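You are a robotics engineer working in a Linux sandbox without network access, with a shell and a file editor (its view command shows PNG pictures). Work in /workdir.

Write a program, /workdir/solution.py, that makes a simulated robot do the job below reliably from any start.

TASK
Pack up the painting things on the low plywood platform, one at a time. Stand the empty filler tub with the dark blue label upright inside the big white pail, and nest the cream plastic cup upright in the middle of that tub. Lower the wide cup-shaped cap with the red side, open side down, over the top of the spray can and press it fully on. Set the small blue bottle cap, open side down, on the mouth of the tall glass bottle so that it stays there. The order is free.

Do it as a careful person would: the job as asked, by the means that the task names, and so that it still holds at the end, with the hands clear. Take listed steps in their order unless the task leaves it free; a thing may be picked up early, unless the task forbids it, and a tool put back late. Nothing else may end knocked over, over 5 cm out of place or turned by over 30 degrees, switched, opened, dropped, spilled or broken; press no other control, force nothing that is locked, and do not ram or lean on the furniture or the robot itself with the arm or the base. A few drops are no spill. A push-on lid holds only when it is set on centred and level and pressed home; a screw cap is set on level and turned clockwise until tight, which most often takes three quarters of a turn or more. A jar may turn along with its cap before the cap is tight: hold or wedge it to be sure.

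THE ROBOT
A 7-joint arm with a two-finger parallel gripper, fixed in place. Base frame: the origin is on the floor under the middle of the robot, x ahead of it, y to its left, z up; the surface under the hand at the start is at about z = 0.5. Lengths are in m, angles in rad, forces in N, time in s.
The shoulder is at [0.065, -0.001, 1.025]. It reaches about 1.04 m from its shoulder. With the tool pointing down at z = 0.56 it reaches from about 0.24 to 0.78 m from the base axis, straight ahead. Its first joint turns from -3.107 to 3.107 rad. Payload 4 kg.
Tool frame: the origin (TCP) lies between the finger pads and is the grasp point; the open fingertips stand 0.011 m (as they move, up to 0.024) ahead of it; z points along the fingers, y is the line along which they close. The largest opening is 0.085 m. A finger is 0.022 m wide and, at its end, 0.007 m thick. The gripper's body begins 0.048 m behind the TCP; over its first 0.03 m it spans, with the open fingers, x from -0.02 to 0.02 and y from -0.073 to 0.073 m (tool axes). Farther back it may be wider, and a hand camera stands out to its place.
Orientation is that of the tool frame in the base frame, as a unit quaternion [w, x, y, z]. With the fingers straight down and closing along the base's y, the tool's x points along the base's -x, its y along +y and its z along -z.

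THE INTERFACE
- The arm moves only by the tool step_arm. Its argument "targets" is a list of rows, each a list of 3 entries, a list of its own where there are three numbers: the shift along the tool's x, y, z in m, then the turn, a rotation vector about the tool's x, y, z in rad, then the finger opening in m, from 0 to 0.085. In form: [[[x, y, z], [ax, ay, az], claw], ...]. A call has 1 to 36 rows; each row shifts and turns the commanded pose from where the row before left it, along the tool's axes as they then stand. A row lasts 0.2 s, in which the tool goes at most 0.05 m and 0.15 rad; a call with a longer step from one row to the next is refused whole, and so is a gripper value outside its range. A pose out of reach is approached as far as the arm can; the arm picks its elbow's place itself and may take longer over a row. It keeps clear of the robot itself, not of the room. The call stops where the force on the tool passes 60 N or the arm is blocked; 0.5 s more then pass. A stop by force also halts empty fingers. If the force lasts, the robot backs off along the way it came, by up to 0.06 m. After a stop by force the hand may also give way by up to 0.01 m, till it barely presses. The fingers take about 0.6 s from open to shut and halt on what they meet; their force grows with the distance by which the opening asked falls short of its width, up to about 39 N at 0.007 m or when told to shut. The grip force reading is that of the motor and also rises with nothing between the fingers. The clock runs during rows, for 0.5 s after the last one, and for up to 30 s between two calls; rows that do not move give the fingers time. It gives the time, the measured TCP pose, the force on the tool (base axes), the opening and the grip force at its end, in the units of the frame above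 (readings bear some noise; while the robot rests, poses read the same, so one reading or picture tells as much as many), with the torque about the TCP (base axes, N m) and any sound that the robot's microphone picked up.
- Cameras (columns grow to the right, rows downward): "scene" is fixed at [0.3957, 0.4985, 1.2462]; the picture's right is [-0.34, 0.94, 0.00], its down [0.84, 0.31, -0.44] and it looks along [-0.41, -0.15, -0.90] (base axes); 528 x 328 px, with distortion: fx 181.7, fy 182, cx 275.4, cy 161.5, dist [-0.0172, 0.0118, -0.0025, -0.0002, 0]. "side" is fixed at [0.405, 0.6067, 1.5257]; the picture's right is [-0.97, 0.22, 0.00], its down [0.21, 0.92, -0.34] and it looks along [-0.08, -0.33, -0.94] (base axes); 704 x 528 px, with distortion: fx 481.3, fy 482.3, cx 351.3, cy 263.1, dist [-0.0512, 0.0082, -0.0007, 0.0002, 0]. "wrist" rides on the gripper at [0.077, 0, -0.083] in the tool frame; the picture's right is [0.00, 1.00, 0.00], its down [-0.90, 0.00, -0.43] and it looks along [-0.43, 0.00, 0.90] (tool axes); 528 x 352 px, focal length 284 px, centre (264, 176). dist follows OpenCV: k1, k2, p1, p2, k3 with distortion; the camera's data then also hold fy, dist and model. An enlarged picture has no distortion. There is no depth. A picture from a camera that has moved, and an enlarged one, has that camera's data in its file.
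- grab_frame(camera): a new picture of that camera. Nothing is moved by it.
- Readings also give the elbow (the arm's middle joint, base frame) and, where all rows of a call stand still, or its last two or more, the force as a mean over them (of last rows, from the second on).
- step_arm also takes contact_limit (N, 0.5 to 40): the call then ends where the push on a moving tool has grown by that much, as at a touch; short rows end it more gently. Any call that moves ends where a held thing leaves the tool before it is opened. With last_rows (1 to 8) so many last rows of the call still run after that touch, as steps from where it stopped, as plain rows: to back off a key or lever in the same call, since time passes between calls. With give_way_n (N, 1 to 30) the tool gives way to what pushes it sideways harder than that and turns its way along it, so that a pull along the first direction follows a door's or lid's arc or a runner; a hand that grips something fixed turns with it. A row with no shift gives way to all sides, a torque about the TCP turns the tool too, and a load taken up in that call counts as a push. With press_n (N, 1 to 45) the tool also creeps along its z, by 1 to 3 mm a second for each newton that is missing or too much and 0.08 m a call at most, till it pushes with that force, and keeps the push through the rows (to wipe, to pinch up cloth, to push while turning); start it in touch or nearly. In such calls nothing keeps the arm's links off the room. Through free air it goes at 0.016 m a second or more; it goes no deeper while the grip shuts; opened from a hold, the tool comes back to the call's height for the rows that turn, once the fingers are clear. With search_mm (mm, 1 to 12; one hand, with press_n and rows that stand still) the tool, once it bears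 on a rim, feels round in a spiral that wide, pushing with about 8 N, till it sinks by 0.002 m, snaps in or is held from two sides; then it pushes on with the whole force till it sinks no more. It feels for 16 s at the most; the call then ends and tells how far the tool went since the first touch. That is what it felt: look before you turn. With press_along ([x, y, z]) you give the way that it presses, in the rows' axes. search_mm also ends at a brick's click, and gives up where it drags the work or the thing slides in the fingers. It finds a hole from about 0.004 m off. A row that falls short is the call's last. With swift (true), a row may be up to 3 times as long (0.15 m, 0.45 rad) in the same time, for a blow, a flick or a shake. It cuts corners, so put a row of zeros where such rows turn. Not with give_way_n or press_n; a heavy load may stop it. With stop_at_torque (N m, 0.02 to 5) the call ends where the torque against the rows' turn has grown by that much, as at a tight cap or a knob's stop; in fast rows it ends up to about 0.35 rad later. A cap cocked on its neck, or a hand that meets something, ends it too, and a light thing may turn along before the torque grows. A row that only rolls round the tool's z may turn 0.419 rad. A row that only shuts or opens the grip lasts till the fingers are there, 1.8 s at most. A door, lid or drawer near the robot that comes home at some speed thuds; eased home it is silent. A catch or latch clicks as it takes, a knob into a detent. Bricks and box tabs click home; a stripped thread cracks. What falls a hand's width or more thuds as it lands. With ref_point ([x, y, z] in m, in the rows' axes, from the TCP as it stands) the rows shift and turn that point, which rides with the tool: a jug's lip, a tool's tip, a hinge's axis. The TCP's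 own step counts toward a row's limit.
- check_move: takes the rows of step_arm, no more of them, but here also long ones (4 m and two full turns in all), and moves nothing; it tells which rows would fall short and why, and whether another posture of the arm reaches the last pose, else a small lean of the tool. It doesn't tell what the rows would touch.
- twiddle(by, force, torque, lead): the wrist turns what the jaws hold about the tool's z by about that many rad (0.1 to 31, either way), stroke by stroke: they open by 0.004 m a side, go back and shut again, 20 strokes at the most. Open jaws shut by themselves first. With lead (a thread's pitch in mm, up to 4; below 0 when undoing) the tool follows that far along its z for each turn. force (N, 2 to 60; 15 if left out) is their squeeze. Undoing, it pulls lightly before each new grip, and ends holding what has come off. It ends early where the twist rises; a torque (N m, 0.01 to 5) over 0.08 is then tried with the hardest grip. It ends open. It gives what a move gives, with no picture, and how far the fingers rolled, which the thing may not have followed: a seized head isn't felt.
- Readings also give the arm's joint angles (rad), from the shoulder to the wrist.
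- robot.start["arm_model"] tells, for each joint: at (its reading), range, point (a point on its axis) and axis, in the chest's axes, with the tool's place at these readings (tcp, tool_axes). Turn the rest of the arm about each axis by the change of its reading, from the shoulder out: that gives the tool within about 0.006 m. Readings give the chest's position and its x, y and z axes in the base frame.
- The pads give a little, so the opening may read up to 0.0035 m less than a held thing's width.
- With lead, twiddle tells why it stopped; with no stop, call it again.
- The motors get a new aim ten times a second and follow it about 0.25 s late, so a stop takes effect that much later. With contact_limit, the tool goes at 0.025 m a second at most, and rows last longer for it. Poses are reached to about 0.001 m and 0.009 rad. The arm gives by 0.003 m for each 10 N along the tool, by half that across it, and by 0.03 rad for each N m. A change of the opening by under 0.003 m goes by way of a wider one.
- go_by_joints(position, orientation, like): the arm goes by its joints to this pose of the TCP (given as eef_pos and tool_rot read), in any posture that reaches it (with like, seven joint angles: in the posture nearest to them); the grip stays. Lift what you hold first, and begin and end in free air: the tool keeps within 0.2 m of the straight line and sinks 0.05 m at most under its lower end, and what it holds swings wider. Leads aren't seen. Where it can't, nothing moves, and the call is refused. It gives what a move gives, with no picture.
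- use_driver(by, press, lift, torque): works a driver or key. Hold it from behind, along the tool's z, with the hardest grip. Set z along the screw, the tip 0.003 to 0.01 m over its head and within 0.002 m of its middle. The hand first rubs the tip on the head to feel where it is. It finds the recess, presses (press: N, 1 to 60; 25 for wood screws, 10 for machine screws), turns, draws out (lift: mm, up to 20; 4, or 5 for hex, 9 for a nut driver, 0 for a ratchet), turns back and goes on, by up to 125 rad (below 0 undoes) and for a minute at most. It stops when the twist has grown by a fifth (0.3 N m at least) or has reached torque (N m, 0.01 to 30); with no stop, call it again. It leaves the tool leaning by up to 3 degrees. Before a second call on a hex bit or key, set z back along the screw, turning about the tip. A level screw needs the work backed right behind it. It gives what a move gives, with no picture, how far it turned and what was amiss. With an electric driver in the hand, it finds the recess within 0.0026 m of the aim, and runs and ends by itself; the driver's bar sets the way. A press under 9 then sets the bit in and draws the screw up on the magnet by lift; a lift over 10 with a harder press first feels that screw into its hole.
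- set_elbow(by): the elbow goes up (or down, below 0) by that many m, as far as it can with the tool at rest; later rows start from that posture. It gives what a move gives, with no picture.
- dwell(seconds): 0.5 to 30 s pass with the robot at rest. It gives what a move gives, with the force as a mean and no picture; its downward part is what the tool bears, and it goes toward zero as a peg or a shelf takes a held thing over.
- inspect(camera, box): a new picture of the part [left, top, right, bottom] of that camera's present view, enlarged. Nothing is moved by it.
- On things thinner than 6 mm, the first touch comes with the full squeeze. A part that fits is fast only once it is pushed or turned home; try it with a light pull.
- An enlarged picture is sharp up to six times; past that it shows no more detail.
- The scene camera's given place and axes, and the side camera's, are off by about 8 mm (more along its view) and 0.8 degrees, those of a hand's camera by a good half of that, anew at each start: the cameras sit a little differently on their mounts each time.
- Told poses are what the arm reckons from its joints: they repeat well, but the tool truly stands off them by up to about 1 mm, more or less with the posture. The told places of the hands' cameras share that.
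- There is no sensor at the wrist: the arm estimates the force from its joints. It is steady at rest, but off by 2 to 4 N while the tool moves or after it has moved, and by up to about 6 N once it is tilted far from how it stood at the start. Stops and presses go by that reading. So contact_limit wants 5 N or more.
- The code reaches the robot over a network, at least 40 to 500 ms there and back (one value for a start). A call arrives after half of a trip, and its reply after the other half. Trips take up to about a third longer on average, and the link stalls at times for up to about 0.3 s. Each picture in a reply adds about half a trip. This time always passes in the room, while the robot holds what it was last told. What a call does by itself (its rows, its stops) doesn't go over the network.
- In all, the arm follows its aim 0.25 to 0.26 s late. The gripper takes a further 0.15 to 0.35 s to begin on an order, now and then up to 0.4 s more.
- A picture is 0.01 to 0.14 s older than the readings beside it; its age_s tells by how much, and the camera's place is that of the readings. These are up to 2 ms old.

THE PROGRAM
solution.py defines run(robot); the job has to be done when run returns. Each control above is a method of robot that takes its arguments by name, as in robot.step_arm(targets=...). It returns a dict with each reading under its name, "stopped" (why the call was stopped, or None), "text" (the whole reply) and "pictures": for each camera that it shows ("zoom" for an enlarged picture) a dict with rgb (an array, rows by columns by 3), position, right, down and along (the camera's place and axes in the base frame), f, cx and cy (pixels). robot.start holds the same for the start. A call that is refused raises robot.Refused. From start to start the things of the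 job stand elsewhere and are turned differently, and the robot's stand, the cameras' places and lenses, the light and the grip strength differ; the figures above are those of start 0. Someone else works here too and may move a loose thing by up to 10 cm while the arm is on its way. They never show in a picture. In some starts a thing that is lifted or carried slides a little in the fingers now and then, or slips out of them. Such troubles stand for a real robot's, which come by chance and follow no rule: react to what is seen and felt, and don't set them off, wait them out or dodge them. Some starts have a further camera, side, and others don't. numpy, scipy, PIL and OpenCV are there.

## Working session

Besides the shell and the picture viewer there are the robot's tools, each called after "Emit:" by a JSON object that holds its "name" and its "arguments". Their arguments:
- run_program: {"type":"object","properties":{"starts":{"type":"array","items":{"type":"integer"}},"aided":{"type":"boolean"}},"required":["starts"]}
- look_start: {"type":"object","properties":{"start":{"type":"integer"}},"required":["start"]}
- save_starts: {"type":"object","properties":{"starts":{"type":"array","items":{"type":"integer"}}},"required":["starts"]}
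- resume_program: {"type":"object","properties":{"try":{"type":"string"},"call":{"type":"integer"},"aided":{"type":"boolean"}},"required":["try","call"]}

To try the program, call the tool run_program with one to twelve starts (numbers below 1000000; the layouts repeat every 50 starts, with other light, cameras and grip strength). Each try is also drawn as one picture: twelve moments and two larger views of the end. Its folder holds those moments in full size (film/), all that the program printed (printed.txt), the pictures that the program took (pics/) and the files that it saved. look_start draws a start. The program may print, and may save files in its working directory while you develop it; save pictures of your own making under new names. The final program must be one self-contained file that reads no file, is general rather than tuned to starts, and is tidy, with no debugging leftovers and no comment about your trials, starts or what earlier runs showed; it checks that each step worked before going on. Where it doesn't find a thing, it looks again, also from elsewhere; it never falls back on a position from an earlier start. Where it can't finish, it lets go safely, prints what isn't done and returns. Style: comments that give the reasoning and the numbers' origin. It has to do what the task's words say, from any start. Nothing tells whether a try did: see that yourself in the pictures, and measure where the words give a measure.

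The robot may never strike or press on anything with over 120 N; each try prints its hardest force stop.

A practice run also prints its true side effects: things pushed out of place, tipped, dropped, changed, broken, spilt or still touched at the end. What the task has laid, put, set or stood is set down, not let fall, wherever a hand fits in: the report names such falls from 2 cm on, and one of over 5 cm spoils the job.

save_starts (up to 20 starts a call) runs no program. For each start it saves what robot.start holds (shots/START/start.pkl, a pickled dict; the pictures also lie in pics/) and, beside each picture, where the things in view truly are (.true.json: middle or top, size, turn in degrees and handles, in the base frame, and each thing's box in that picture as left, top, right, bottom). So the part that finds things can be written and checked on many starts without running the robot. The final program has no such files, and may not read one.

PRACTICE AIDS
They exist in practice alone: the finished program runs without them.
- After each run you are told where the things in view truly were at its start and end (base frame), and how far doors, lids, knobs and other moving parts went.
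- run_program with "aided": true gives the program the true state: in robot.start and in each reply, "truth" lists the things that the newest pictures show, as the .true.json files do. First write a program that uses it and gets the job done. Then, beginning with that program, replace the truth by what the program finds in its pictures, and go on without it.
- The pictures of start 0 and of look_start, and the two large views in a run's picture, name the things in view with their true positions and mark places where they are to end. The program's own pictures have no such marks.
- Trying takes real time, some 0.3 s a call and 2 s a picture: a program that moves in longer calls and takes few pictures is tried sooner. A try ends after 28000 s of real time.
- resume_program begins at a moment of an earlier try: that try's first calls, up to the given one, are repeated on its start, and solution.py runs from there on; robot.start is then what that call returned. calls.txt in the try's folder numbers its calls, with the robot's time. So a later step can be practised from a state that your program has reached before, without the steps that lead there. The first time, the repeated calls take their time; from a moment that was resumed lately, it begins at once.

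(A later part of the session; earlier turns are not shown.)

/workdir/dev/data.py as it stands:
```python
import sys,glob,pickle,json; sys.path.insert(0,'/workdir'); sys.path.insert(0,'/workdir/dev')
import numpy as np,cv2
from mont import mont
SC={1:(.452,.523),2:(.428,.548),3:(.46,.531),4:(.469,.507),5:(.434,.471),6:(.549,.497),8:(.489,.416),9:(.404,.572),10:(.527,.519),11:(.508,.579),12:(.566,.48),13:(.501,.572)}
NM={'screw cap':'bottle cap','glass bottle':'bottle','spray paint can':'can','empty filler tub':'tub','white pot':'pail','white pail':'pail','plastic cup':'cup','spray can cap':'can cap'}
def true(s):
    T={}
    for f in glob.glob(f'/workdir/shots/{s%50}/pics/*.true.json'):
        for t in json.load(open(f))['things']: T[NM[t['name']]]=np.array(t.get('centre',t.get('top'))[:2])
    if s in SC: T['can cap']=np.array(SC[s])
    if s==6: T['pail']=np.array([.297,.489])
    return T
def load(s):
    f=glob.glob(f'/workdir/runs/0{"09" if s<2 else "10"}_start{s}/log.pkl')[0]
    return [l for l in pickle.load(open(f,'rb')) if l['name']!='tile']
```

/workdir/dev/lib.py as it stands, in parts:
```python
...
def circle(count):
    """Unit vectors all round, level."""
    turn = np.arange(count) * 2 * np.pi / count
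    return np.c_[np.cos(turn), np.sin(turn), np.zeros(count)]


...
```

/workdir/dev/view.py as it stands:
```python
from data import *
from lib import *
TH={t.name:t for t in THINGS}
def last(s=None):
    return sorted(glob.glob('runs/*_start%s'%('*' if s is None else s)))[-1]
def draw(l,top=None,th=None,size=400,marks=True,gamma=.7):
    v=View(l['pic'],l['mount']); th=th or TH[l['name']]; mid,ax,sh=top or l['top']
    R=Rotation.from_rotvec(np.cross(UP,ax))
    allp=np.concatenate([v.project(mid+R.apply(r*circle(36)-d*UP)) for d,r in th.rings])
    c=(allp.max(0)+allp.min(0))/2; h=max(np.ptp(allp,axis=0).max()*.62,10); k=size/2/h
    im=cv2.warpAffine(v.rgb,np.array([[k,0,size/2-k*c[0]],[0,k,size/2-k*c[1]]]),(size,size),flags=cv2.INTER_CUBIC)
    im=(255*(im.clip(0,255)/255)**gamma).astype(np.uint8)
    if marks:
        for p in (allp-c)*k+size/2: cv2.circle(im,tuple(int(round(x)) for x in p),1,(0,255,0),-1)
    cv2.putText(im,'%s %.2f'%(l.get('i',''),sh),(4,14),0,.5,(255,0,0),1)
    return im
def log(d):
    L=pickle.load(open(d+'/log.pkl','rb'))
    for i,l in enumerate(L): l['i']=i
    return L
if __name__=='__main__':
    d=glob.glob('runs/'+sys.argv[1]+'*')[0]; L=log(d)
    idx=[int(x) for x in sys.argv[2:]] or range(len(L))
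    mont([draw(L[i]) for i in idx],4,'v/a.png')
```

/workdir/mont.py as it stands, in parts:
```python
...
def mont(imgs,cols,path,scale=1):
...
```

```bash
cd /workdir && cat > dev/t13.py <<'E'
from view import *
ims=[]
for s in sys.argv[1:]:
    try: out,yaw,by,cy=pickle.load(open(last(s)+'/log.pkl','rb'))
    except Exception as e: print(e); continue
    im=np.full((400,400,3),255,np.uint8); cv2.line(im,(200,0),(200,400),(0,0,0)); cv2.line(im,(0,200),(400,200),(0,0,0)); cv2.circle(im,(200,200),100,(0,0,0))
    for o in out:
        c=(0,170,0) if o[-1] else (255,0,0)
        p=(int(200+100*o[0]),int(200-100*o[1])); cv2.circle(im,p,5,c,-1); cv2.line(im,p,(int(200+100*o[3]),int(200-100*o[4])),c)
    cv2.putText(im,'%s yaw %d bottle %d cap %d'%(s,np.degrees(yaw),by,cy),(4,14),0,.5,(0,0,0)); ims.append(im)
    print(s,np.round([-o[5]-14 for o in out],1))
mont(ims,4,'v/a.png')
E
python3 dev/t13.py 5 1 8 11
```

```text
5 [-0.3 -0.2 -0.2 -0.2 -0.2 -0.1  0.   0.   0.1 -0.1  0.  -0.2 -0.2 -0.1
 -0.1 -0.2 -0.2 -0.  -0.2 -0.2 -0.3 -0.1 -0.  -0.1 -0.1 -0.1 -0.   0.1
 -0.3 -0.1 -2.  -2.7 -2.4 -2.6 -1.7 -2.8 -0.1 -0.2 -0.2 -0.4 -0.2 -0.4]
1 [-2.1 -2.  -2.2 -1.9 -1.9 -2.4 -2.2 -0.6 -0.5 -0.6 -0.8 -0.5 -0.8 -0.6
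 -2.  -2.2 -2.6 -2.  -2.4 -2.1 -1.8 -0.6 -0.7 -0.8 -0.5 -0.7 -0.9 -0.8
 -2.4 -2.3 -2.2 -1.7 -2.3 -2.5 -2.7 -2.4 -2.1 -1.7 -2.1 -2.2 -2.7 -2.7]
8 [-3.  -2.2 -3.4 -2.1 -3.3 -3.  -1.6 -1.6 -1.5 -1.6 -1.6 -1.9 -1.5 -1.5
 -2.3 -2.2 -2.8 -2.5 -2.2 -2.5 -2.1 -2.  -2.1 -1.7 -1.9 -1.8 -2.6 -1.9
 -2.2 -2.  -1.7 -2.2 -2.8 -2.1 -2.5 -2.3 -2.3 -2.4 -2.4 -2.3 -2.5 -2.1]
11 [-2.  -1.9 -2.1 -2.  -2.1 -2.  -2.  -2.5 -2.4 -2.3 -2.2 -2.4 -2.3 -1.9
 -2.3 -2.2 -1.8 -1.8 -2.1 -2.1 -1.7 -2.  -2.1 -1.4 -2.  -2.3 -2.3 -2.3
 -1.9 -2.2 -2.  -1.9 -1.8 -2.  -2.  -2.3 -1.8 -2.2 -1.7 -2.2 -2.1 -2.3]
```

View /workdir/v/a.png

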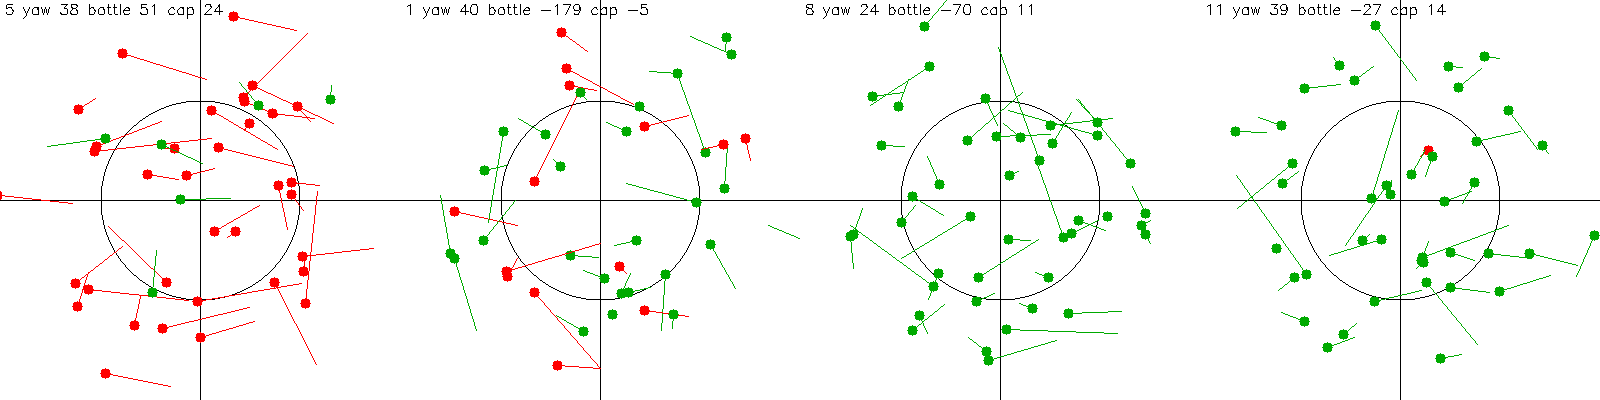

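```bash
cd /workdir; ls; ls dev src; wc -l src/*; cat dev/build.sh; cat src/a_head.py src/b_view.py src/c_calib.py
```

```text
dev
mont.py
pics
runs
shots
show.sh
solution.py
src
start0
v
dev:
build.sh
cal.pkl
data.py
e1.py
e10.py
e2.py
e3.py
e4.py
e5.py
e6.py
e7.py
e8.py
e9.py
lib.py
lib0.py
lib1.py
meas1.py
polar.py
rect.py
rings.py
stats.py
t1.py
t10.py
t11.py
t12.py
t13.py
t2.py
t3.py
t4.py
t5.py
t6.py
t7.py
t8.py
t9.py
view.py
wrap.py

src:
a_head.py
b_view.py
c_calib.py
d_find.py
e_fit.py
f_arm.py
g_plan.py
h_job.py
   92 src/a_head.py
   51 src/b_view.py
   61 src/c_calib.py
  109 src/d_find.py
   87 src/e_fit.py
  124 src/f_arm.py
   62 src/g_plan.py
  321 src/h_job.py
  907 total
cd /workdir; cat src/[a-z]_*.py > dev/lib.py; cat dev/lib.py $1 > solution.py
"""Pack up the painting things: tub into the pail, cup into the tub, and a cap
each on the spray can and on the glass bottle.

All seeing is done with the wrist camera. Its mount is first calibrated on the
specks in the plywood; the things are then found by colour and shape, and
measured again from close by right before the hand goes to them.
Lengths are in m, angles in rad, forces in N.
"""
import itertools
from dataclasses import dataclass

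import cv2
import numpy as np
from scipy.optimize import least_squares
from scipy.spatial import cKDTree
from scipy.spatial.transform import Rotation

UP = np.array([0.0, 0.0, 1.0])


class Setback(Exception):
    """A step did not go as it should; the message says how."""


# ---------------------------------------------------------------- the things

@dataclass(frozen=True)
class Thing:
    """A body of revolution. Sizes are measured in calibrated wrist pictures."""
    name: str
    profile: tuple      # its outline, as (height, radius) from the foot up
    bands: tuple        # (height, paint) where its side shows a telling colour
    face: tuple         # (height, paint) of what it shows from above
    rings: tuple        # (depth under its top, radius) of the edges seen from above

    @property
    def height(self):
        return self.profile[-1][0]

    @property
    def width(self):
        return max(r for _, r in self.profile)

    def radius(self, height):
        return np.interp(height, *zip(*self.profile))


PAIL = Thing("pail", ((0, .062), (.19, .074), (.2, .078)),
             ((.06, "stained"), (.15, "stained")), (.2, "white"), ((.001, .0715), (0, .0777)))
TUB = Thing("tub", ((0, .039), (.135, .042)),
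            ((.03, "navy"), (.055, "navy"), (.08, "navy")), (.135, "white"), ((0, .0387), (.001, .0419)))
CUP = Thing("cup", ((0, .029), (.085, .037)),
            ((.025, "cream"), (.06, "cream")), (.085, "cream"), ((0, .0361), (0, .0373)))
CAN = Thing("spray can", ((0, .033), (.137, .033), (.158, .015), (.16, .006), (.172, .006)),
            ((.03, "brown"), (.09, "brown"), (.12, "yellow")), (.14, "silver"), ((0, .006), (.035, .033)))
CAN_CAP = Thing("spray can's cap", ((0, .033), (.05, .0315)),
                ((.025, "red"),), (.05, "turquoise"), ((0, .0314),))
BOTTLE = Thing("glass bottle", ((0, .03), (.15, .03), (.19, .025), (.225, .014), (.254, .014)),
               ((.02, "glass"), (.07, "glass"), (.12, "glass")), (.15, "glass"), ((.022, .0094), (.085, .027)))
BOTTLE_CAP = Thing("bottle cap", ((0, .016), (.014, .016)), (), (.014, "blue"), ((0, .0145), (.001, .0155)))

# The most telling colours come first: what is found no longer confuses the rest.
THINGS = (CAN_CAP, BOTTLE_CAP, PAIL, TUB, BOTTLE, CUP, CAN)

# A colour is (log R/G, log G/B, log brightness), each less the plywood's in the
# same picture, which cancels cast and exposure. Given are the median over the
# surface and about 1.5 times its spread.
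PAINTS = {
    "white": ((-.26, -.60, -.1), (.06, .08, 1.2)),
    "stained": ((-.17, -.50, 0.), (.09, .16, .6)),
    "navy": ((-.18, -.80, -.8), (.10, .15, .6)),
    "cream": ((-.17, -.41, -.2), (.06, .08, 1.0)),
    "brown": ((.11, -.33, -1.1), (.14, .20, .4)),
    "yellow": ((-.06, 1.0, -.15), (.12, .50, .5)),
    "silver": ((-.24, -.51, .1), (.08, .12, .8)),
    "red": ((.63, .14, -.9), (.22, .35, .5)),
    "turquoise": ((-.97, -.71, .34), (.20, .12, .3)),
    "blue": ((-.80, -.92, -.4), (.25, .14, .35)),
    "glass": ((-.17, -.32, .14), (.06, .10, .25)),
}


def circle(count):
    """Unit vectors all round, level."""
    turn = np.arange(count) * 2 * np.pi / count
    return np.c_[np.cos(turn), np.sin(turn), np.zeros(count)]


def apart(a, b):
    """Distance as seen from above."""
    return np.linalg.norm(np.asarray(a)[..., :2] - np.asarray(b)[..., :2], axis=-1)


# ------------------------------------------------------------------ pictures

class View:
    """A wrist picture with its camera's place, corrected for the mount's error."""

    def __init__(self, picture, mount):
        self.picture = picture
        self.rgb = np.asarray(picture["rgb"], np.float32)
        self.focal = picture["f"]
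        self.centre = np.array([picture["cx"], picture["cy"]]) - 0.5    # OpenCV's pixel grid
        self.remount(mount)

    def remount(self, mount):
        """mount: a shift and a rotation vector, both in the camera's own axes."""
        told = np.c_[self.picture["right"], self.picture["down"], self.picture["along"]]
        self.place = self.picture["position"] + told @ mount[:3]
        self.axes = told @ Rotation.from_rotvec(mount[3:6]).as_matrix()

    def project(self, points):
        local = (points - self.place) @ self.axes
        return self.centre + self.focal * local[..., :2] / np.maximum(local[..., 2:], 1e-3)

    def rays(self, pixels):
        flat = (pixels - self.centre) / self.focal
        return np.concatenate([flat, np.ones_like(flat[..., :1])], -1) @ self.axes.T

    def on_level(self, pixels, z):
        rays = self.rays(pixels)
        return self.place + rays * (z - self.place[2]) / rays[..., 2:]

    def sample(self, image, points):
        """The image's values at a 2-D array of points; 0 outside the picture."""
        pixels = self.project(points).astype(np.float32)
        return cv2.remap(image, pixels, None, cv2.INTER_LINEAR)

    def colours(self, blur=1.0):
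        rgb = cv2.GaussianBlur(self.rgb, (0, 0), blur) + 4      # tames the grain in dark parts
        red, green, blue = np.log(rgb).transpose(2, 0, 1)
        return np.dstack([red - green, green - blue, np.log(rgb.mean(2))])

    def plywood(self):
        """Mask of the plywood, whose hues lie along one line from shade to sun."""
        a, b, light = self.colours().transpose(2, 0, 1)
        return (b > .42) & (b < .95) & (abs(a - .17 - .24 * b) < .1) & (light > np.log(35))


def level_grid(low, high, step, z):
    x, y = np.meshgrid(np.arange(low[0], high[0], step), np.arange(low[1], high[1], step))
    return np.dstack([x, y, np.full_like(x, z)])


# --------------------------------------------------------------- calibration

def specks(view, z):
    """Pixels of the 50 clearest dark specks in the plywood."""
    wood = cv2.morphologyEx(view.plywood().astype(np.uint8), cv2.MORPH_CLOSE, np.ones((5, 5)))
    wood = cv2.erode(wood, np.ones((9, 9)), borderValue=0)
    spread = view.on_level(np.argwhere(wood)[:, ::-1], z)
    spread = spread[apart(spread, view.place) < 0.8]
    if len(spread) < 1000:
        return np.zeros((0, 2))
    # Seen flat at 1 mm a cell, a speck looks the same from every side.
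    grid = level_grid(spread.min(0), spread.max(0), 0.001, z)
    grey = np.log(view.sample(view.rgb[..., :2].sum(2), grid) + 8)
    dark = cv2.GaussianBlur(grey, (0, 0), 5) - cv2.GaussianBlur(grey, (0, 0), 2.2)
    peaks = (dark == cv2.dilate(dark, np.ones((11, 11)))) & (dark > .015)
    i, j = np.nonzero((peaks & (view.sample(wood, grid) > 0))[1:-1, 1:-1])
    best = np.argsort(-dark[i + 1, j + 1])[:50]
    i, j = i[best] + 1, j[best] + 1
    points = grid[i, j]
    for axis, (before, after) in enumerate(((dark[i, j - 1], dark[i, j + 1]),
                                            (dark[i - 1, j], dark[i + 1, j]))):
        points[:, axis] += 0.0005 * (after - before) / (2 * dark[i, j] - before - after + 1e-9)
    return view.project(points)


def calibrate(views):
    """The mount's error and the platform's height that make all views agree on
    where the specks lie, and how many pairs of sightings then match."""
    guess = np.r_[np.zeros(6), 0.5]         # the task gives the surface as about z = 0.5
    seen = [specks(view, guess[6]) for view in views]

    def places(x):
        for view in views:
            view.remount(x)
        return [view.on_level(pixels, x[6])[:, :2] for view, pixels in zip(views, seen)]

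    def misfit(x):
        at = places(x)
        return np.concatenate([(at[a][i] - at[b][j]).ravel() for a, b, i, j in pairs]) / 0.0005

    for stage, gate in enumerate((.004, .003, .0015, .0012)):
        at, pairs = places(guess), []
        for a, b in itertools.combinations(range(len(views)), 2):
            gaps = at[a][:, None] - at[b][None]
            if stage == 0:
                # Uncalibrated views differ by up to 4 cm: take the shift with most votes.
                near = gaps[np.linalg.norm(gaps, axis=2) < .04]
                votes = cKDTree(near).query_ball_point(near, gate, return_length=True)
                if votes.max(initial=0) < 6:
                    continue
                gaps = gaps - near[votes.argmax()]
            pairs.append((a, b, *np.nonzero(np.linalg.norm(gaps, axis=2) < gate)))
        matches = sum(len(i) for _, _, i, _ in pairs)
        if matches < 20:
            break
        guess = least_squares(misfit, guess, x_scale=.005,
                              loss="cauchy" if stage else "soft_l1").x
    places(guess)
    return guess[:6], guess[6], matches
```

```bash
cd /workdir; cat src/d_find.py src/e_fit.py src/f_arm.py
```

```text
# ------------------------------------------------- finding things by colour

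SEEN = 0.12     # least score of a thing that is there; they mostly score 0.3 to 0.7


def platform_outline(views, z):
    """Corners of the rectangle round the largest stretch of plywood."""
    grid = level_grid((-1.2, -1.2), (1.2, 1.2), 0.005, z)
    wood = np.max([view.sample(view.plywood().astype(np.uint8), grid) for view in views], 0)
    wood = cv2.morphologyEx(wood, cv2.MORPH_OPEN, np.ones((5, 5)))
    count, labels, stats, _ = cv2.connectedComponentsWithStats(wood)
    if count < 2:
        raise Setback("the plywood platform is not in sight")
    cells = grid[labels == 1 + stats[1:, cv2.CC_STAT_AREA].argmax()]
    return cv2.boxPoints(cv2.minAreaRect(cells[:, :2].astype(np.float32)))


def spots_within(corners, z, margin, step):
    """A grid of places at least margin inside the rectangle."""
    a, b = corners[1] - corners[0], corners[3] - corners[0]
    long_a, long_b = np.linalg.norm(a), np.linalg.norm(b)
    grid = level_grid((margin, margin), (long_a - margin, long_b - margin), step, z).reshape(-1, 3)
    grid[:, :2] = corners[0] + grid[:, :2] @ np.array([a / long_a, b / long_b])
    return grid


class Evidence:
    """How much each pixel of a whole picture is like each paint."""

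    def __init__(self, view):
        self.view = view
        colours, wood = view.colours(0.7), view.plywood()
        # With next to no plywood in view, its usual colour has to do.
        colours -= np.median(colours[wood], 0) if wood.sum() > 2000 else np.float32([.33, .63, 4.5])
        self.like = {paint: np.exp(-.5 * (((colours - middle) / spread) ** 2).sum(2)).astype(np.float32)
                     for paint, (middle, spread) in PAINTS.items()}
        # The open fingers fill the lower corners: below 63 % of the height and
        # outside the middle third. What lies behind them is not known.
        rows, columns = wood.shape
        self.usable = np.ones(wood.shape, np.float32)
        self.usable[int(.63 * rows):] = 0
        self.usable[:, int(.33 * columns):int(.67 * columns)] = 1

    def explain(self, thing, foot):
        """Take a found thing's outline out of the evidence for the others."""
        hull = np.concatenate([foot + z * UP + (r + .003) * circle(24) for z, r in thing.profile])
        pixels = np.clip(self.view.project(hull), -5000, 5000).astype(np.int32)
        cv2.fillConvexPoly(self.usable, cv2.convexHull(pixels), 0)

    def tally(self, thing, feet):
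        """For the thing standing at each of feet: likeness and weight summed over
        points on it (row 0) and just off its outline (row 1)."""
        camera = self.view.place
        toward = (camera - feet) * [1, 1, 0]
        toward /= np.linalg.norm(toward, axis=1, keepdims=True) + 1e-9
        across = np.cross(UP, toward)
        top, top_paint = thing.face
        top_radius, gap = thing.radius(top), 0.007
        sums = np.zeros((2, 2, len(feet)))

        def add(row, paint, height, radius, turns):
            points = (feet + height * UP)[:, None] + radius * (
                np.cos(turns)[:, None] * toward[:, None] + np.sin(turns)[:, None] * across[:, None])
            weight = self.view.sample(self.usable, points)
            if height < top:        # the thing's own top may hide these
                share = (top - height) / (camera[2] - points[..., 2:])
                passing = points + share * (camera - points)
                weight *= apart(passing, feet[:, None]) > top_radius + 0.004
            sums[row, 0] += (weight * self.view.sample(self.like[paint], points)).sum(1)
            sums[row, 1] += weight.sum(1)

        add(0, top_paint, top, top_radius - gap, np.arange(8) * np.pi / 4)
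        add(1, top_paint, top, top_radius + gap, np.linspace(.5, 1.5, 5) * np.pi)
        for height, paint in thing.bands:
            add(0, paint, height, thing.radius(height), np.linspace(-.9, .9, 4))
            add(1, paint, height, thing.radius(height) + gap, np.array([-.5, .5]) * np.pi)
        foot_paint = thing.bands[0][1] if thing.bands else top_paint
        add(1, foot_paint, 0, thing.radius(0) + gap, np.linspace(-.9, .9, 3))
        return sums


def score(thing, feet, evidence):
    """From 0 to 1: its paints show where it would stand, and not around it."""
    sums = sum(each.tally(thing, feet) for each in evidence)
    # The added weights keep a place that is hardly seen from scoring high.
    return sums[0, 0] / (sums[0, 1] + 4) - (sums[1, 0] + 1) / (sums[1, 1] + 4)


def find_things(views, things, spots, known):
    """Best place and score for each of things among spots, given the known feet."""
    evidence = [Evidence(view) for view in views]
    taken, found = dict(known), {}
    for thing, foot in known.items():
        for each in evidence:
            each.explain(thing, foot)
    for thing in things:
        free = np.ones(len(spots), bool)
        for other, foot in taken.items():
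            free &= apart(spots, foot) > thing.radius(0) + other.radius(0)
        scores = score(thing, spots[free], evidence)
        foot = spots[free][scores.argmax()]
        found[thing] = foot, scores.max(), scores[apart(spots[free], foot) > 0.04].max(), spots[free][(scores*(apart(spots[free], foot) > 0.04)).argmax()]
        if scores.max() > SEEN:
            taken[thing] = foot
            for each in evidence:
                each.explain(thing, foot)
    return found


# ---------------------------------------------- measuring a top by its edges

@dataclass
class Top:
    """A thing's top as measured: its middle, its axis, and the share of its
    outline along which an edge was found."""
    middle: np.ndarray
    axis: np.ndarray
    share: float

    @property
    def tilt(self):
        return np.arccos(min(self.axis[2], 1.0))


def edge_image(view, blur):
    """Colour structure tensor, in units of the picture's own grain."""
    rgb = cv2.GaussianBlur(view.rgb, (0, 0), blur)
    gx, gy = cv2.Sobel(rgb, cv2.CV_32F, 1, 0), cv2.Sobel(rgb, cv2.CV_32F, 0, 1)
    tensor = np.dstack([(gx * gx).sum(2), 2 * (gx * gy).sum(2), (gy * gy).sum(2)])
    return tensor / np.float32(np.median(tensor[..., 0] + tensor[..., 2]) + 0.5)


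def measure_top(view, thing, middle, reach, rise=0.0, axis=UP):
    """Fit the circles of the thing's top to the picture's edges, up to reach to
    the side of middle. With rise, its height may be that far off and its tilt
    is fitted too; without, both are taken as known."""
    depths, radii = np.array(thing.rings).T[..., None, None]
    metres = np.linalg.norm(middle - view.place) / view.focal       # size of a pixel

    def outline(x, grow=0.0):
        rings = ((radii + grow) * circle(90) - depths * UP).reshape(-1, 3)
        return x[:3] + Rotation.from_rotvec([x[3], x[4], 0]).apply(rings)

    def normals(x):
        loops = view.project(outline(x)).reshape(len(radii), -1, 2)
        along = (np.roll(loops, 1, 1) - np.roll(loops, -1, 1)).reshape(-1, 2)
        return np.c_[along[:, 1], -along[:, 0]] / np.linalg.norm(along, axis=1, keepdims=True)

    def strength(edges, points, n):
        tensor = view.sample(edges, points)
        across = (tensor * np.c_[n[:, 0] ** 2, n[:, 0] * n[:, 1], n[:, 1] ** 2]).sum(-1)
        return np.maximum(across, 0), tensor[..., 0] + tensor[..., 2]

    # First try every shift. Heights are tried along the line of sight, where they
    # change the size alone. Strong edges count no more than plain ones.
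    x = expected = np.r_[middle, np.cross(UP, axis)[:2]]
    step = max(min(radii.min() / 10, 0.001), reach / 25)
    sight = (middle - view.place) / (middle - view.place)[2]
    heights = np.linspace(-rise, rise, 1 + 2 * int(rise / 0.002))
    shifts = level_grid((-reach, -reach), (reach + step / 2,) * 2, step, 0).reshape(-1, 3)
    edges, n = edge_image(view, max(0.6 * step / metres, 1.2)), normals(x)
    best = -np.inf
    for height in heights:
        across, whole = strength(edges, (shifts + height * sight)[:, None] + outline(x), n)
        scores = ((2 * across - whole) / (whole + 8)).mean(1)
        if scores.max() > best:
            best, shift = scores.max(), shifts[scores.argmax()] + height * sight
    x = x + np.r_[shift, 0, 0]

    # Then draw the circles to the nearest edge on each spoke.
    edges = edge_image(view, max(0.0002 / metres, 1.2))
    free = [0, 1, 2, 3, 4] if rise else [0, 1]
    close = max(0.0003, 1.2 * metres)
    for window in (0.0012, 0.0006, 0.0005):
        n, grows = normals(x), np.linspace(-1, 1, 41) * max(window, 2.5 * metres)
        points = np.array([outline(x, grow) for grow in grows])
        across, whole = strength(edges, points, n)
        peak, spoke = across.argmax(0), np.arange(len(n))
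        good = ((peak > 0) & (peak < len(grows) - 1) & (across[peak, spoke] > 6)
                & (across[peak, spoke] > 0.8 * whole[peak, spoke]))
        pixels = view.project(points[peak, spoke])

        def misfit(values):
            y = x.copy()
            y[free] = values
            gaps = ((view.project(outline(y)) - pixels) * n).sum(1) * metres / close
            # A weak pull toward the expected tilt settles what the outline leaves open.
            return np.r_[gaps[good], (y - expected)[3:] / 0.2]

        fit = least_squares(misfit, x[free], loss="cauchy", f_scale=0.5, x_scale=0.001)
        x[free] = fit.x
    good[good] = abs(fit.fun[:-2]) < 1
    share = good.reshape(len(radii), -1).any(0).mean()
    return Top(x[:3], Rotation.from_rotvec([x[3], x[4], 0]).apply(UP), share)


# ------------------------------------------------------------------- the arm

SHOULDER = np.array([0.065, 0.0, 1.025])
CAMERA = np.array([0.077, 0.0, -0.083])         # in the tool frame, as the task gives it
OPEN = 0.085


def tool_axes(yaw, lean):
    """The tool pointing down with its camera's side toward yaw, then turned about
    the fingers' closing line so that they lean that way."""
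    return Rotation.from_euler("ZY", [yaw, -lean]).as_matrix() @ np.diag([1.0, -1.0, -1.0])


def to_polar(place):
    x, y = place[:2] - SHOULDER[:2]
    return np.array([np.hypot(x, y), np.arctan2(y, x), place[2]])


def from_polar(radius, bearing, z):
    return np.array([SHOULDER[0] + radius * np.cos(bearing), SHOULDER[1] + radius * np.sin(bearing), z])


class Arm:
    """Absolute moves on top of step_arm's relative rows, and the wrist camera."""

    def __init__(self, robot):
        self.robot = robot
        self.mount = np.zeros(6)
        self.opening = OPEN
        self.read(robot.start)
        self.aim_anew()
        # The camera as told, in the tool frame, for aiming enlargements.
        self.lens = self.look()
        self.lens_axes = self.axes.T @ self.lens.axes

    def read(self, reply):
        self.reply = reply
        self.place = np.array(reply["eef_pos"], float)
        w, x, y, z = reply["tool_rot"]
        self.axes = Rotation.from_quat([x, y, z, w]).as_matrix()

    def aim_anew(self):
        """Take the measured orientation as the commanded one. The last joint reads
        about yaw less bearing, which tells how often the wrist is wound round."""
        self.aim = self.axes
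        wound = to_polar(self.place)[1] + self.reply["joint angles"][6]
        yaw = np.arctan2(self.axes[1, 0], self.axes[0, 0])
        self.yaw = wound + (yaw - wound + np.pi) % (2 * np.pi) - np.pi
        self.lean = np.arcsin(self.axes[2, 0])

    def go(self, place, yaw=None, lean=None, step=0.04, **options):
        """Move on an arc round the shoulder, which keeps clear of the robot, and come
        to rest. Shifts start from the measured place, so errors do not add up.
        Returns why it was stopped, or None."""
        start = np.r_[to_polar(self.place), self.yaw, self.lean]
        end = np.r_[to_polar(place), self.yaw if yaw is None else yaw,
                    self.lean if lean is None else lean]
        change = end - start
        length = np.linalg.norm(change[:3] * [1, max(start[0], end[0]), 1])
        turn = np.linalg.norm(change[3:])
        count = int(max(length / step, turn / 0.12)) + 1
        rows, at, axes = [], self.place, self.aim
        for pose in np.linspace(start, end, count + 1)[1:]:
            next_at, next_axes = from_polar(*pose[:3]), tool_axes(*pose[3:])
            rows.append([(axes.T @ (next_at - at)).tolist(),
                         Rotation.from_matrix(axes.T @ next_axes).as_rotvec().tolist(), self.opening])
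            at, axes = next_at, next_axes
        rows += self.rest(3)
        for first in range(0, len(rows), 36):
            self.read(self.robot.step_arm(targets=rows[first:first + 36], **options))
            if self.reply["stopped"]:
                break
        self.aim, self.yaw, self.lean = axes, end[3], end[4]
        stopped = self.reply["stopped"]
        astray = Rotation.from_matrix(axes @ self.axes.T).magnitude() > 0.03
        if astray:
            self.aim_anew()
        if not stopped and (astray or np.linalg.norm(self.place - place) > 0.008):
            stopped = "the arm fell short"
        return stopped

    def rest(self, rows):
        return [[[0, 0, 0], [0, 0, 0], self.opening]] * rows

    def move(self, place, yaw=None, lean=None, **options):
        """A move through what should be free air."""
        stopped = self.go(place, yaw, lean, **options)
        if stopped and not self.reply["stopped"]:       # a push before it leaves the aim off
            stopped = self.go(place, yaw, lean, **options)
        if stopped:
            raise Setback(f"a move was cut short ({stopped})")

    def grip(self, opening):
        self.opening = opening
        self.read(self.robot.step_arm(targets=self.rest(4)))
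        return self.reply["width"]

    def raise_elbow(self):
        """The elbow drifts sideways over long moves and takes the wrist's range with it."""
        self.read(self.robot.set_elbow(by=0.3))

    def camera_offset(self, yaw, lean):
        """From the TCP to the calibrated camera."""
        return tool_axes(yaw, lean) @ (CAMERA + self.lens_axes @ self.mount[:3])

    def look(self):
        return View(self.robot.grab_frame(camera="wrist")["pictures"]["wrist"], self.mount)

    def look_at(self, point, radius):
        """An enlarged picture of the ball round point."""
        lens, axes = self.lens, self.axes @ self.lens_axes
        lens.picture = dict(position=self.place + self.axes @ CAMERA,
                            right=axes[:, 0], down=axes[:, 1], along=axes[:, 2])
        lens.remount(self.mount)
        pixels = lens.project(point + radius * circle(16))
        size = np.array(lens.rgb.shape[1::-1])
        middle, span = (pixels.max(0) + pixels.min(0)) / 2, np.ptp(pixels, axis=0)
        # The box keeps the picture's shape; past six times there is no more detail.
        span = size * np.clip((span / size).max(), 1 / 6, 1)
        corner = np.clip(middle - span / 2, 0, size - span)
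        box = np.r_[corner, corner + span].round().astype(int).tolist()
        return View(self.robot.inspect(camera="wrist", box=box)["pictures"]["zoom"], self.mount)
```

```bash
cd /workdir; cat src/g_plan.py src/h_job.py
```

```text
# ------------------------------------------------- choosing the hand's pose

def fingertip(opening):
    """How far the fingertips stand ahead of the TCP: they swing out as they shut."""
    return np.interp(opening, [0, .03, .05, .07, OPEN], [.024, .024, .022, .017, .011])


def hand_points(opening):
    """Points on the hand's outside, in the tool frame, as the fixed cameras show it."""
    tip, half = fingertip(opening), opening / 2
    links = np.interp(opening, [0, OPEN], [.063, .074])
    boxes = (((-.011, .011), (0, half + .013), (-.015, tip)),       # fingers
             ((-.018, .018), (0, half + .031), (-.048, -.018)),     # knuckles
             ((-.020, .020), (0, links), (-.100, -.045)),           # linkage
             ((-.058, -.03), (0, .018), (-.125, -.080)),            # connector
             ((.065, .100), (0, .016), (-.113, -.075)),             # camera
             ((.035, .065), (0, .009), (-.122, -.098)),             # its bracket
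             ((.035, .080), (0, .047), (-.165, -.135)))             # the wrist's own camera
    points = [np.stack(np.meshgrid(np.linspace(*x, 3), np.linspace(-y[1], y[1], 9),
                                   np.linspace(*z, 3)), -1).reshape(-1, 3) for x, y, z in boxes]
    points += [z * UP + 0.039 * circle(16) for z in np.arange(-.095, -.3, -.03)]    # body, wrist
    return np.concatenate(points)


def clearance(points, feet):
    """Least distance of points from the things at feet. All that lies under a
    thing's outline counts as solid, since the hand comes straight down."""
    least = np.inf
    for thing, foot in feet.items():
        side, height = apart(points, foot)[:, None], points[:, 2:] - foot[2]
        levels = np.r_[np.arange(0, thing.height, 0.015), thing.height]
        least = min(least, np.hypot(np.maximum(side - thing.radius(levels), 0),
                                    np.maximum(height - levels, 0)).min())
    return least


def within_reach(place, yaw, lean):
    """The wrist's centre lies 0.31 behind the TCP, and by the arm's model 0.27 to
    0.73 from the shoulder; both ends are given a margin."""
    wrist = place - 0.31 * tool_axes(yaw, lean)[:, 2]
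    return 0.30 < np.linalg.norm(wrist - SHOULDER) < 0.716


def best_yaw(target, offset, lean, opening, start_z, obstacles):
    """(cost, yaw) of the best way for the TCP to come down from start_z to
    target + offset(yaw); (inf, None) if there is none."""
    points, best = hand_points(opening), (np.inf, None)
    nearby = {thing: foot for thing, foot in obstacles.items() if apart(foot, target) < 0.35}
    # The last joint turns 3.05 rad either way from the camera facing outward.
    for turn in sorted(np.linspace(-2.6, 2.6, 27), key=abs):
        yaw, cost = to_polar(target)[1] + turn, 0.1 * abs(turn)
        if cost >= best[0]:
            break
        place = target + offset(yaw)
        if all(within_reach(np.r_[place[:2], z], yaw, lean) for z in (place[2], start_z)):
            room = clearance(place + points @ tool_axes(yaw, lean).T, nearby)
            if room > 0.002:
                # Room counts up to 2.5 cm, and the more the less there is of it.
                best = min(best, (cost + 0.02 / min(room, 0.025) - 0.8, yaw))
    return best


# ------------------------------------------------------------------- the job

@dataclass(frozen=True)
class Grip:
    free: float     # the opening that leaves the thing free
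    hold: float     # the opening asked to hold it; 0 is the full squeeze
    bite: float     # how far the fingertips reach past its top


# The tub is as wide as the open hand, and no finger fits between cup and tub, so
# both are held from inside: the fingers' backs, 0.013 out from the pads, are spread
# a few mm past the wall. The cup is held near its rim, to reach far into the tub.
GRIPS = {
    TUB: Grip(0.03, 0.057, 0.021),
    CUP: Grip(0.03, 0.047, 0.012),
    CAN_CAP: Grip(OPEN, 0.0, 0.026),
    BOTTLE_CAP: Grip(0.046, 0.0, 0.0115),
}

# What each thing goes on or in, and how high its foot then is over that one's foot.
SEATS = {
    TUB: (PAIL, 0.004),
    CUP: (TUB, 0.0055),
    BOTTLE_CAP: (BOTTLE, 0.242),
    CAN_CAP: (CAN, 0.144),
}


def grip_offset(thing, yaw, lean, shift=0.0):
    """From the middle of the thing's top to the TCP that holds it; shift moves the
    pads sideways along it, toward yaw."""
    grip = GRIPS[thing]
    pads = fingertip(grip.hold or 2 * thing.width) - grip.bite / 2
    # A leaning finger, 0.022 wide, dips one corner.
    return ((0.011 * abs(np.sin(lean)) - grip.bite / 2) * UP
            - pads * tool_axes(yaw, lean)[:, 2] + shift * tool_axes(yaw, 0)[:, 0])


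class Job:
    def __init__(self, robot):
        self.arm = Arm(robot)
        self.level = 0.5            # the platform's top
        self.corners = None
        self.feet = {}              # where things stand
        self.placed = set()
        self.held = None            # the thing in the hand ...
        self.hold = None            # ... and its Top, in the tool frame

    # ---- looking

    def sweep(self):
        """Pictures from above, over the whole quarter ahead and to the left."""
        bearings = [0.0, 0.47, 0.93, 1.4]
        if to_polar(self.arm.place)[1] > 0.7:
            bearings.reverse()
        self.rise()
        self.arm.opening = OPEN
        views = []
        for bearing in bearings:
            # Leaning by 0.4 makes the tilted camera look about straight down.
            self.arm.move(from_polar(0.45, bearing, 1.12), bearing, 0.4)
            views.append(self.arm.look())
        return views

    def prepare(self):
        arm = self.arm
        views = self.sweep()
        arm.raise_elbow()
        self.corners = platform_outline(views, self.level)
        bearing = to_polar(np.r_[self.corners.mean(0), 0])[1]
        # Turning the camera about the upright shows its shift; leaning it, its height.
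        for radius, z, turn, lean in ((.53, .92, 0, .8), (.58, .86, -1.5, 0), (.62, .86, 0, 0),
                                      (.58, .86, 1.5, 0), (.52, .86, 2.6, 0)):
            arm.move(from_polar(radius, bearing, z), bearing + turn, lean)
            views.append(arm.look())
        arm.mount, self.level, matches = calibrate(views)
        if matches < 40:
            raise Setback("too few specks on the plywood to calibrate the camera")
        self.corners = platform_outline(views, self.level)
        self.locate(views)

    def locate(self, views):
        loose = [thing for thing in THINGS if thing not in self.placed]
        spots = spots_within(self.corners, self.level, 0.005, 0.005)
        found = find_things(views, loose, spots, {})
        for thing, (foot, quality, *_) in found.items():
            if quality > SEEN:
                self.feet[thing] = foot
            else:
                self.feet.pop(thing, None)

    def top_of(self, thing):
        if thing not in self.feet:
            raise Setback(f"the {thing.name} is not to be seen")
        return self.feet[thing] + thing.height * UP

    def measure(self, thing, reach):
        """Measure a standing thing from where the camera is."""
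        middle = self.top_of(thing)
        view = self.arm.look_at(middle, thing.rings[-1][1] + reach + 0.004)
        top = measure_top(view, thing, middle, reach)
        if top.share < 0.35:
            raise Setback(f"the {thing.name} is not where it was")
        self.feet[thing] = top.middle - thing.height * UP
        return top.middle

    def sight(self, thing, yaw=None, lean=0.0):
        """Measure a standing thing from straight above, first from afar."""
        top = self.top_of(thing)
        yaw = to_polar(top)[1] if yaw is None else yaw
        offset = self.arm.camera_offset(yaw, lean)
        if thing in (PAIL, TUB, CUP):       # too wide for the picture's edge, where down is
            offset *= 0.5
        self.hover(top - offset, yaw, lean, above=0.11 if thing is BOTTLE else 0)
        top = self.measure(thing, 0.015)
        if thing in (BOTTLE, CAN):
            self.hover(top - offset, yaw, lean)
            self.measure(thing, 0.002)

    def measure_held(self):
        """Measure the held thing; its Top in the base frame."""
        arm, thing = self.arm, self.held
        middle, axis = arm.place + arm.axes @ self.hold.middle, arm.axes @ self.hold.axis
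        view = arm.look_at(middle, thing.rings[-1][1] + 0.012)
        top = measure_top(view, thing, middle, 0.008, 0.008, axis)
        if top.share < 0.35:
            raise Setback(f"the {thing.name} is not in the hand as it should be")
        # Tub and cup are 2 mm out of round, which blurs the fit: only more is a slide.
        if thing in (TUB, CUP) and np.linalg.norm(top.middle - middle) < 0.004:
            top.middle = middle
        self.hold = Top((top.middle - arm.place) @ arm.axes, top.axis @ arm.axes, top.share)
        return top

    # ---- getting about

    def travel_height(self, thing=None):
        """Of the TCP, with the fingers and what they hold 3 cm over the bottle."""
        hanging = thing.height + 0.012 if thing else 0.0
        return self.level + BOTTLE.height + 0.03 + max(hanging, 0.03)

    def rise(self):
        top = self.travel_height(self.held)
        if self.arm.place[2] < top - 0.005:
            self.arm.move(np.r_[self.arm.place[:2], top])

    def hover(self, place, yaw, lean, above=0.0):
        self.rise()
        self.arm.move(np.r_[place[:2], self.travel_height(self.held) + above], yaw, lean)

    def approach(self, thing, foot, lean, shift=0.0, ignore=()):
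        """(cost, yaw) for the hand at the thing when it stands at foot."""
        grip = GRIPS[thing]
        others = {other: at for other, at in self.feet.items() if other not in (thing, *ignore)}
        return best_yaw(foot + thing.height * UP, lambda yaw: grip_offset(thing, yaw, lean, shift),
                        lean, max(grip.free, grip.hold), self.travel_height(thing), others)

    def seat_of(self, thing):
        base, height = SEATS[thing]
        return self.top_of(base) + (height - base.height) * UP

    def seating(self, thing, lean):
        return self.approach(thing, self.seat_of(thing), lean, ignore=(PAIL, TUB) if thing in (TUB, CUP)
                             else (SEATS[thing][0],))

    def plan(self, thing):
        """(yaw, lean, shift) to pick it, and whether it can then go straight to its seat."""
        foot = self.top_of(thing) - thing.height * UP
        shifts = (0.0, -0.005, 0.005) if thing is BOTTLE_CAP else (0.0,)
        options = sorted((3 * abs(lean) + 150 * abs(shift), lean, shift)
                         for lean in np.arange(-9, 15) * 0.05 for shift in shifts)
        least, best = np.inf, None
        for cost, lean, shift in options:
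            if cost >= least:
                break
            squeeze, yaw = self.approach(thing, foot, lean, shift)
            # It keeps its lean in the hand. Only an upright hand fits into the pail,
            # and the camera sees straight down past a cap from 0 to 0.3 only.
            fits = lean == 0 or (0 < lean < 0.31 and thing in (CAN_CAP, BOTTLE_CAP))
            seating = self.seating(thing, lean)[0] if fits and yaw is not None else np.inf
            # Setting it down on the way, to take it anew, is rated as a tight squeeze.
            cost += squeeze + min(seating, 1.5)
            if cost < least:
                least, best = cost, (yaw, lean, shift, seating < 3)
        if best is None:
            raise Setback(f"there is no room for the hand at the {thing.name}")
        return best

    # ---- handling

    def pick(self, thing, yaw, lean, shift):
        arm, grip = self.arm, GRIPS[thing]
        offset = grip_offset(thing, yaw, lean, shift)
        self.hover(self.top_of(thing) + offset, yaw, max(lean, 0))
        arm.raise_elbow()
        arm.grip(grip.free)
        top = self.measure(thing, 0.015)
        self.hover(top + offset, yaw, lean)
        above = (grip.bite + 0.02) * UP
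        arm.move(top + offset + above, contact_limit=12)
        top = self.measure(thing, 0.005)
        arm.move(top + offset + 0.6 * above)
        arm.move(top + offset, contact_limit=10)
        arm.grip(grip.hold)
        # The fingers centre it between them.
        self.held, self.hold = thing, Top((top - arm.place) @ arm.axes * [1, 0, 1], UP @ arm.axes, 1.0)
        self.measure_held()
        arm.move(arm.place + 0.03 * UP, step=0.01)
        self.measure_held()
        del self.feet[thing]

    def let_go(self, foot):
        thing = self.held
        self.arm.grip(GRIPS[thing].free)
        self.held, self.feet[thing] = None, foot
        self.arm.move(self.arm.place + 0.04 * UP, step=0.01)

    def carry_top_to(self, middle, **options):
        """Move so that the middle of the held thing's top comes to middle."""
        return self.arm.go(middle - self.arm.axes @ self.hold.middle, **options)

    def held_top(self):
        return self.arm.place + self.arm.axes @ self.hold.middle

    def set_aside(self):
        """Stand the held thing on a free spot within easy reach."""
        arm, thing = self.arm, self.held
        spots = spots_within(self.corners, self.level, 0.07, 0.02)
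        room = np.min([apart(spots, foot) - other.width for other, foot in self.feet.items()], 0)
        merit = (np.minimum(room, 0.12) - 0.05 * apart(spots, arm.place)
                 - np.maximum(abs(apart(spots, SHOULDER) - 0.55) - 0.12, 0))
        for foot in spots[np.argsort(-merit)[:30]]:
            yaw = self.approach(thing, foot, arm.lean)[1]
            if yaw is not None:
                break
        else:
            raise Setback(f"there is no free spot for the {thing.name}")
        self.hover(foot - tool_axes(yaw, arm.lean) @ self.hold.middle, yaw, arm.lean)
        self.measure_held()
        top = foot + thing.height * UP
        self.carry_top_to(top + 0.015 * UP, contact_limit=10)
        self.measure_held()
        self.carry_top_to(top, contact_limit=8)
        self.let_go(foot)

    def fetch(self, thing):
        for _ in range(2):
            # The sweep's 5 mm are too rough where the hand passes close to a tall thing.
            for other in (BOTTLE, CAN):
                if apart(self.top_of(other), self.top_of(thing)) < 0.12:
                    self.sight(other)
            yaw, lean, shift, direct = self.plan(thing)
            self.pick(thing, yaw, lean, shift)
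            if direct:
                return
            self.set_aside()
        raise Setback(f"the {thing.name} cannot be held so that it fits its place")

    def line_up(self, gap):
        """Bring the held thing in line with its seat, its foot gap over the top of that."""
        thing = self.held
        aim = self.top_of(SEATS[thing][0]) + (gap + thing.height) * UP
        for _ in range(4):
            self.carry_top_to(aim)
            if apart(self.measure_held().middle, aim) < (0.0003 if thing is BOTTLE_CAP else 0.0006):
                break

    def seat(self):
        arm, thing = self.arm, self.held
        base, lean = SEATS[thing][0], arm.lean
        yaw = self.seating(thing, lean)[1]
        self.sight(base, yaw, lean)
        self.hover(self.top_of(base) - arm.axes @ self.hold.middle, yaw, lean)
        self.measure_held()
        self.line_up(0.005)
        foot = self.seat_of(thing)
        top = foot + thing.height * UP
        if thing is TUB:
            stopped = self.carry_top_to(top, contact_limit=10)
        elif thing is CUP:
            stopped = self.carry_top_to(self.top_of(TUB) - 0.029 * UP, contact_limit=10)
        elif thing is CAN_CAP:
            stopped = self.carry_top_to(top - 0.01 * UP, contact_limit=22, step=0.003)
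        else:
            stopped = self.carry_top_to(top - 0.004 * UP, contact_limit=6, step=0.002)
        print("seat", thing.name, bool(stopped), ((self.held_top() - top) * 1e3).round(1), arm.reply["wrist_force"])
        if thing is not CUP:
            print("    measured", ((self.measure_held().middle - top) * 1e3).round(1))
        self.let_go(foot)
        self.placed.add(thing)
        self.sight(thing, yaw, lean)

    def recover(self):
        if self.held:
            try:
                self.measure_held()
            except Setback:
                self.arm.grip(GRIPS[self.held].free)
                self.held = None
            else:
                self.set_aside()
        self.locate(self.sweep())

    def run(self):
        self.prepare()
        for thing in SEATS:
            for _ in range(4):
                try:
                    self.fetch(thing)
                    self.seat()
                    break
                except Setback as trouble:
                    print(f"{thing.name}: {trouble}")
                    if thing in self.placed:
                        break
                    self.recover()
        self.rise()


def run(robot):
    Job(robot).run()
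```

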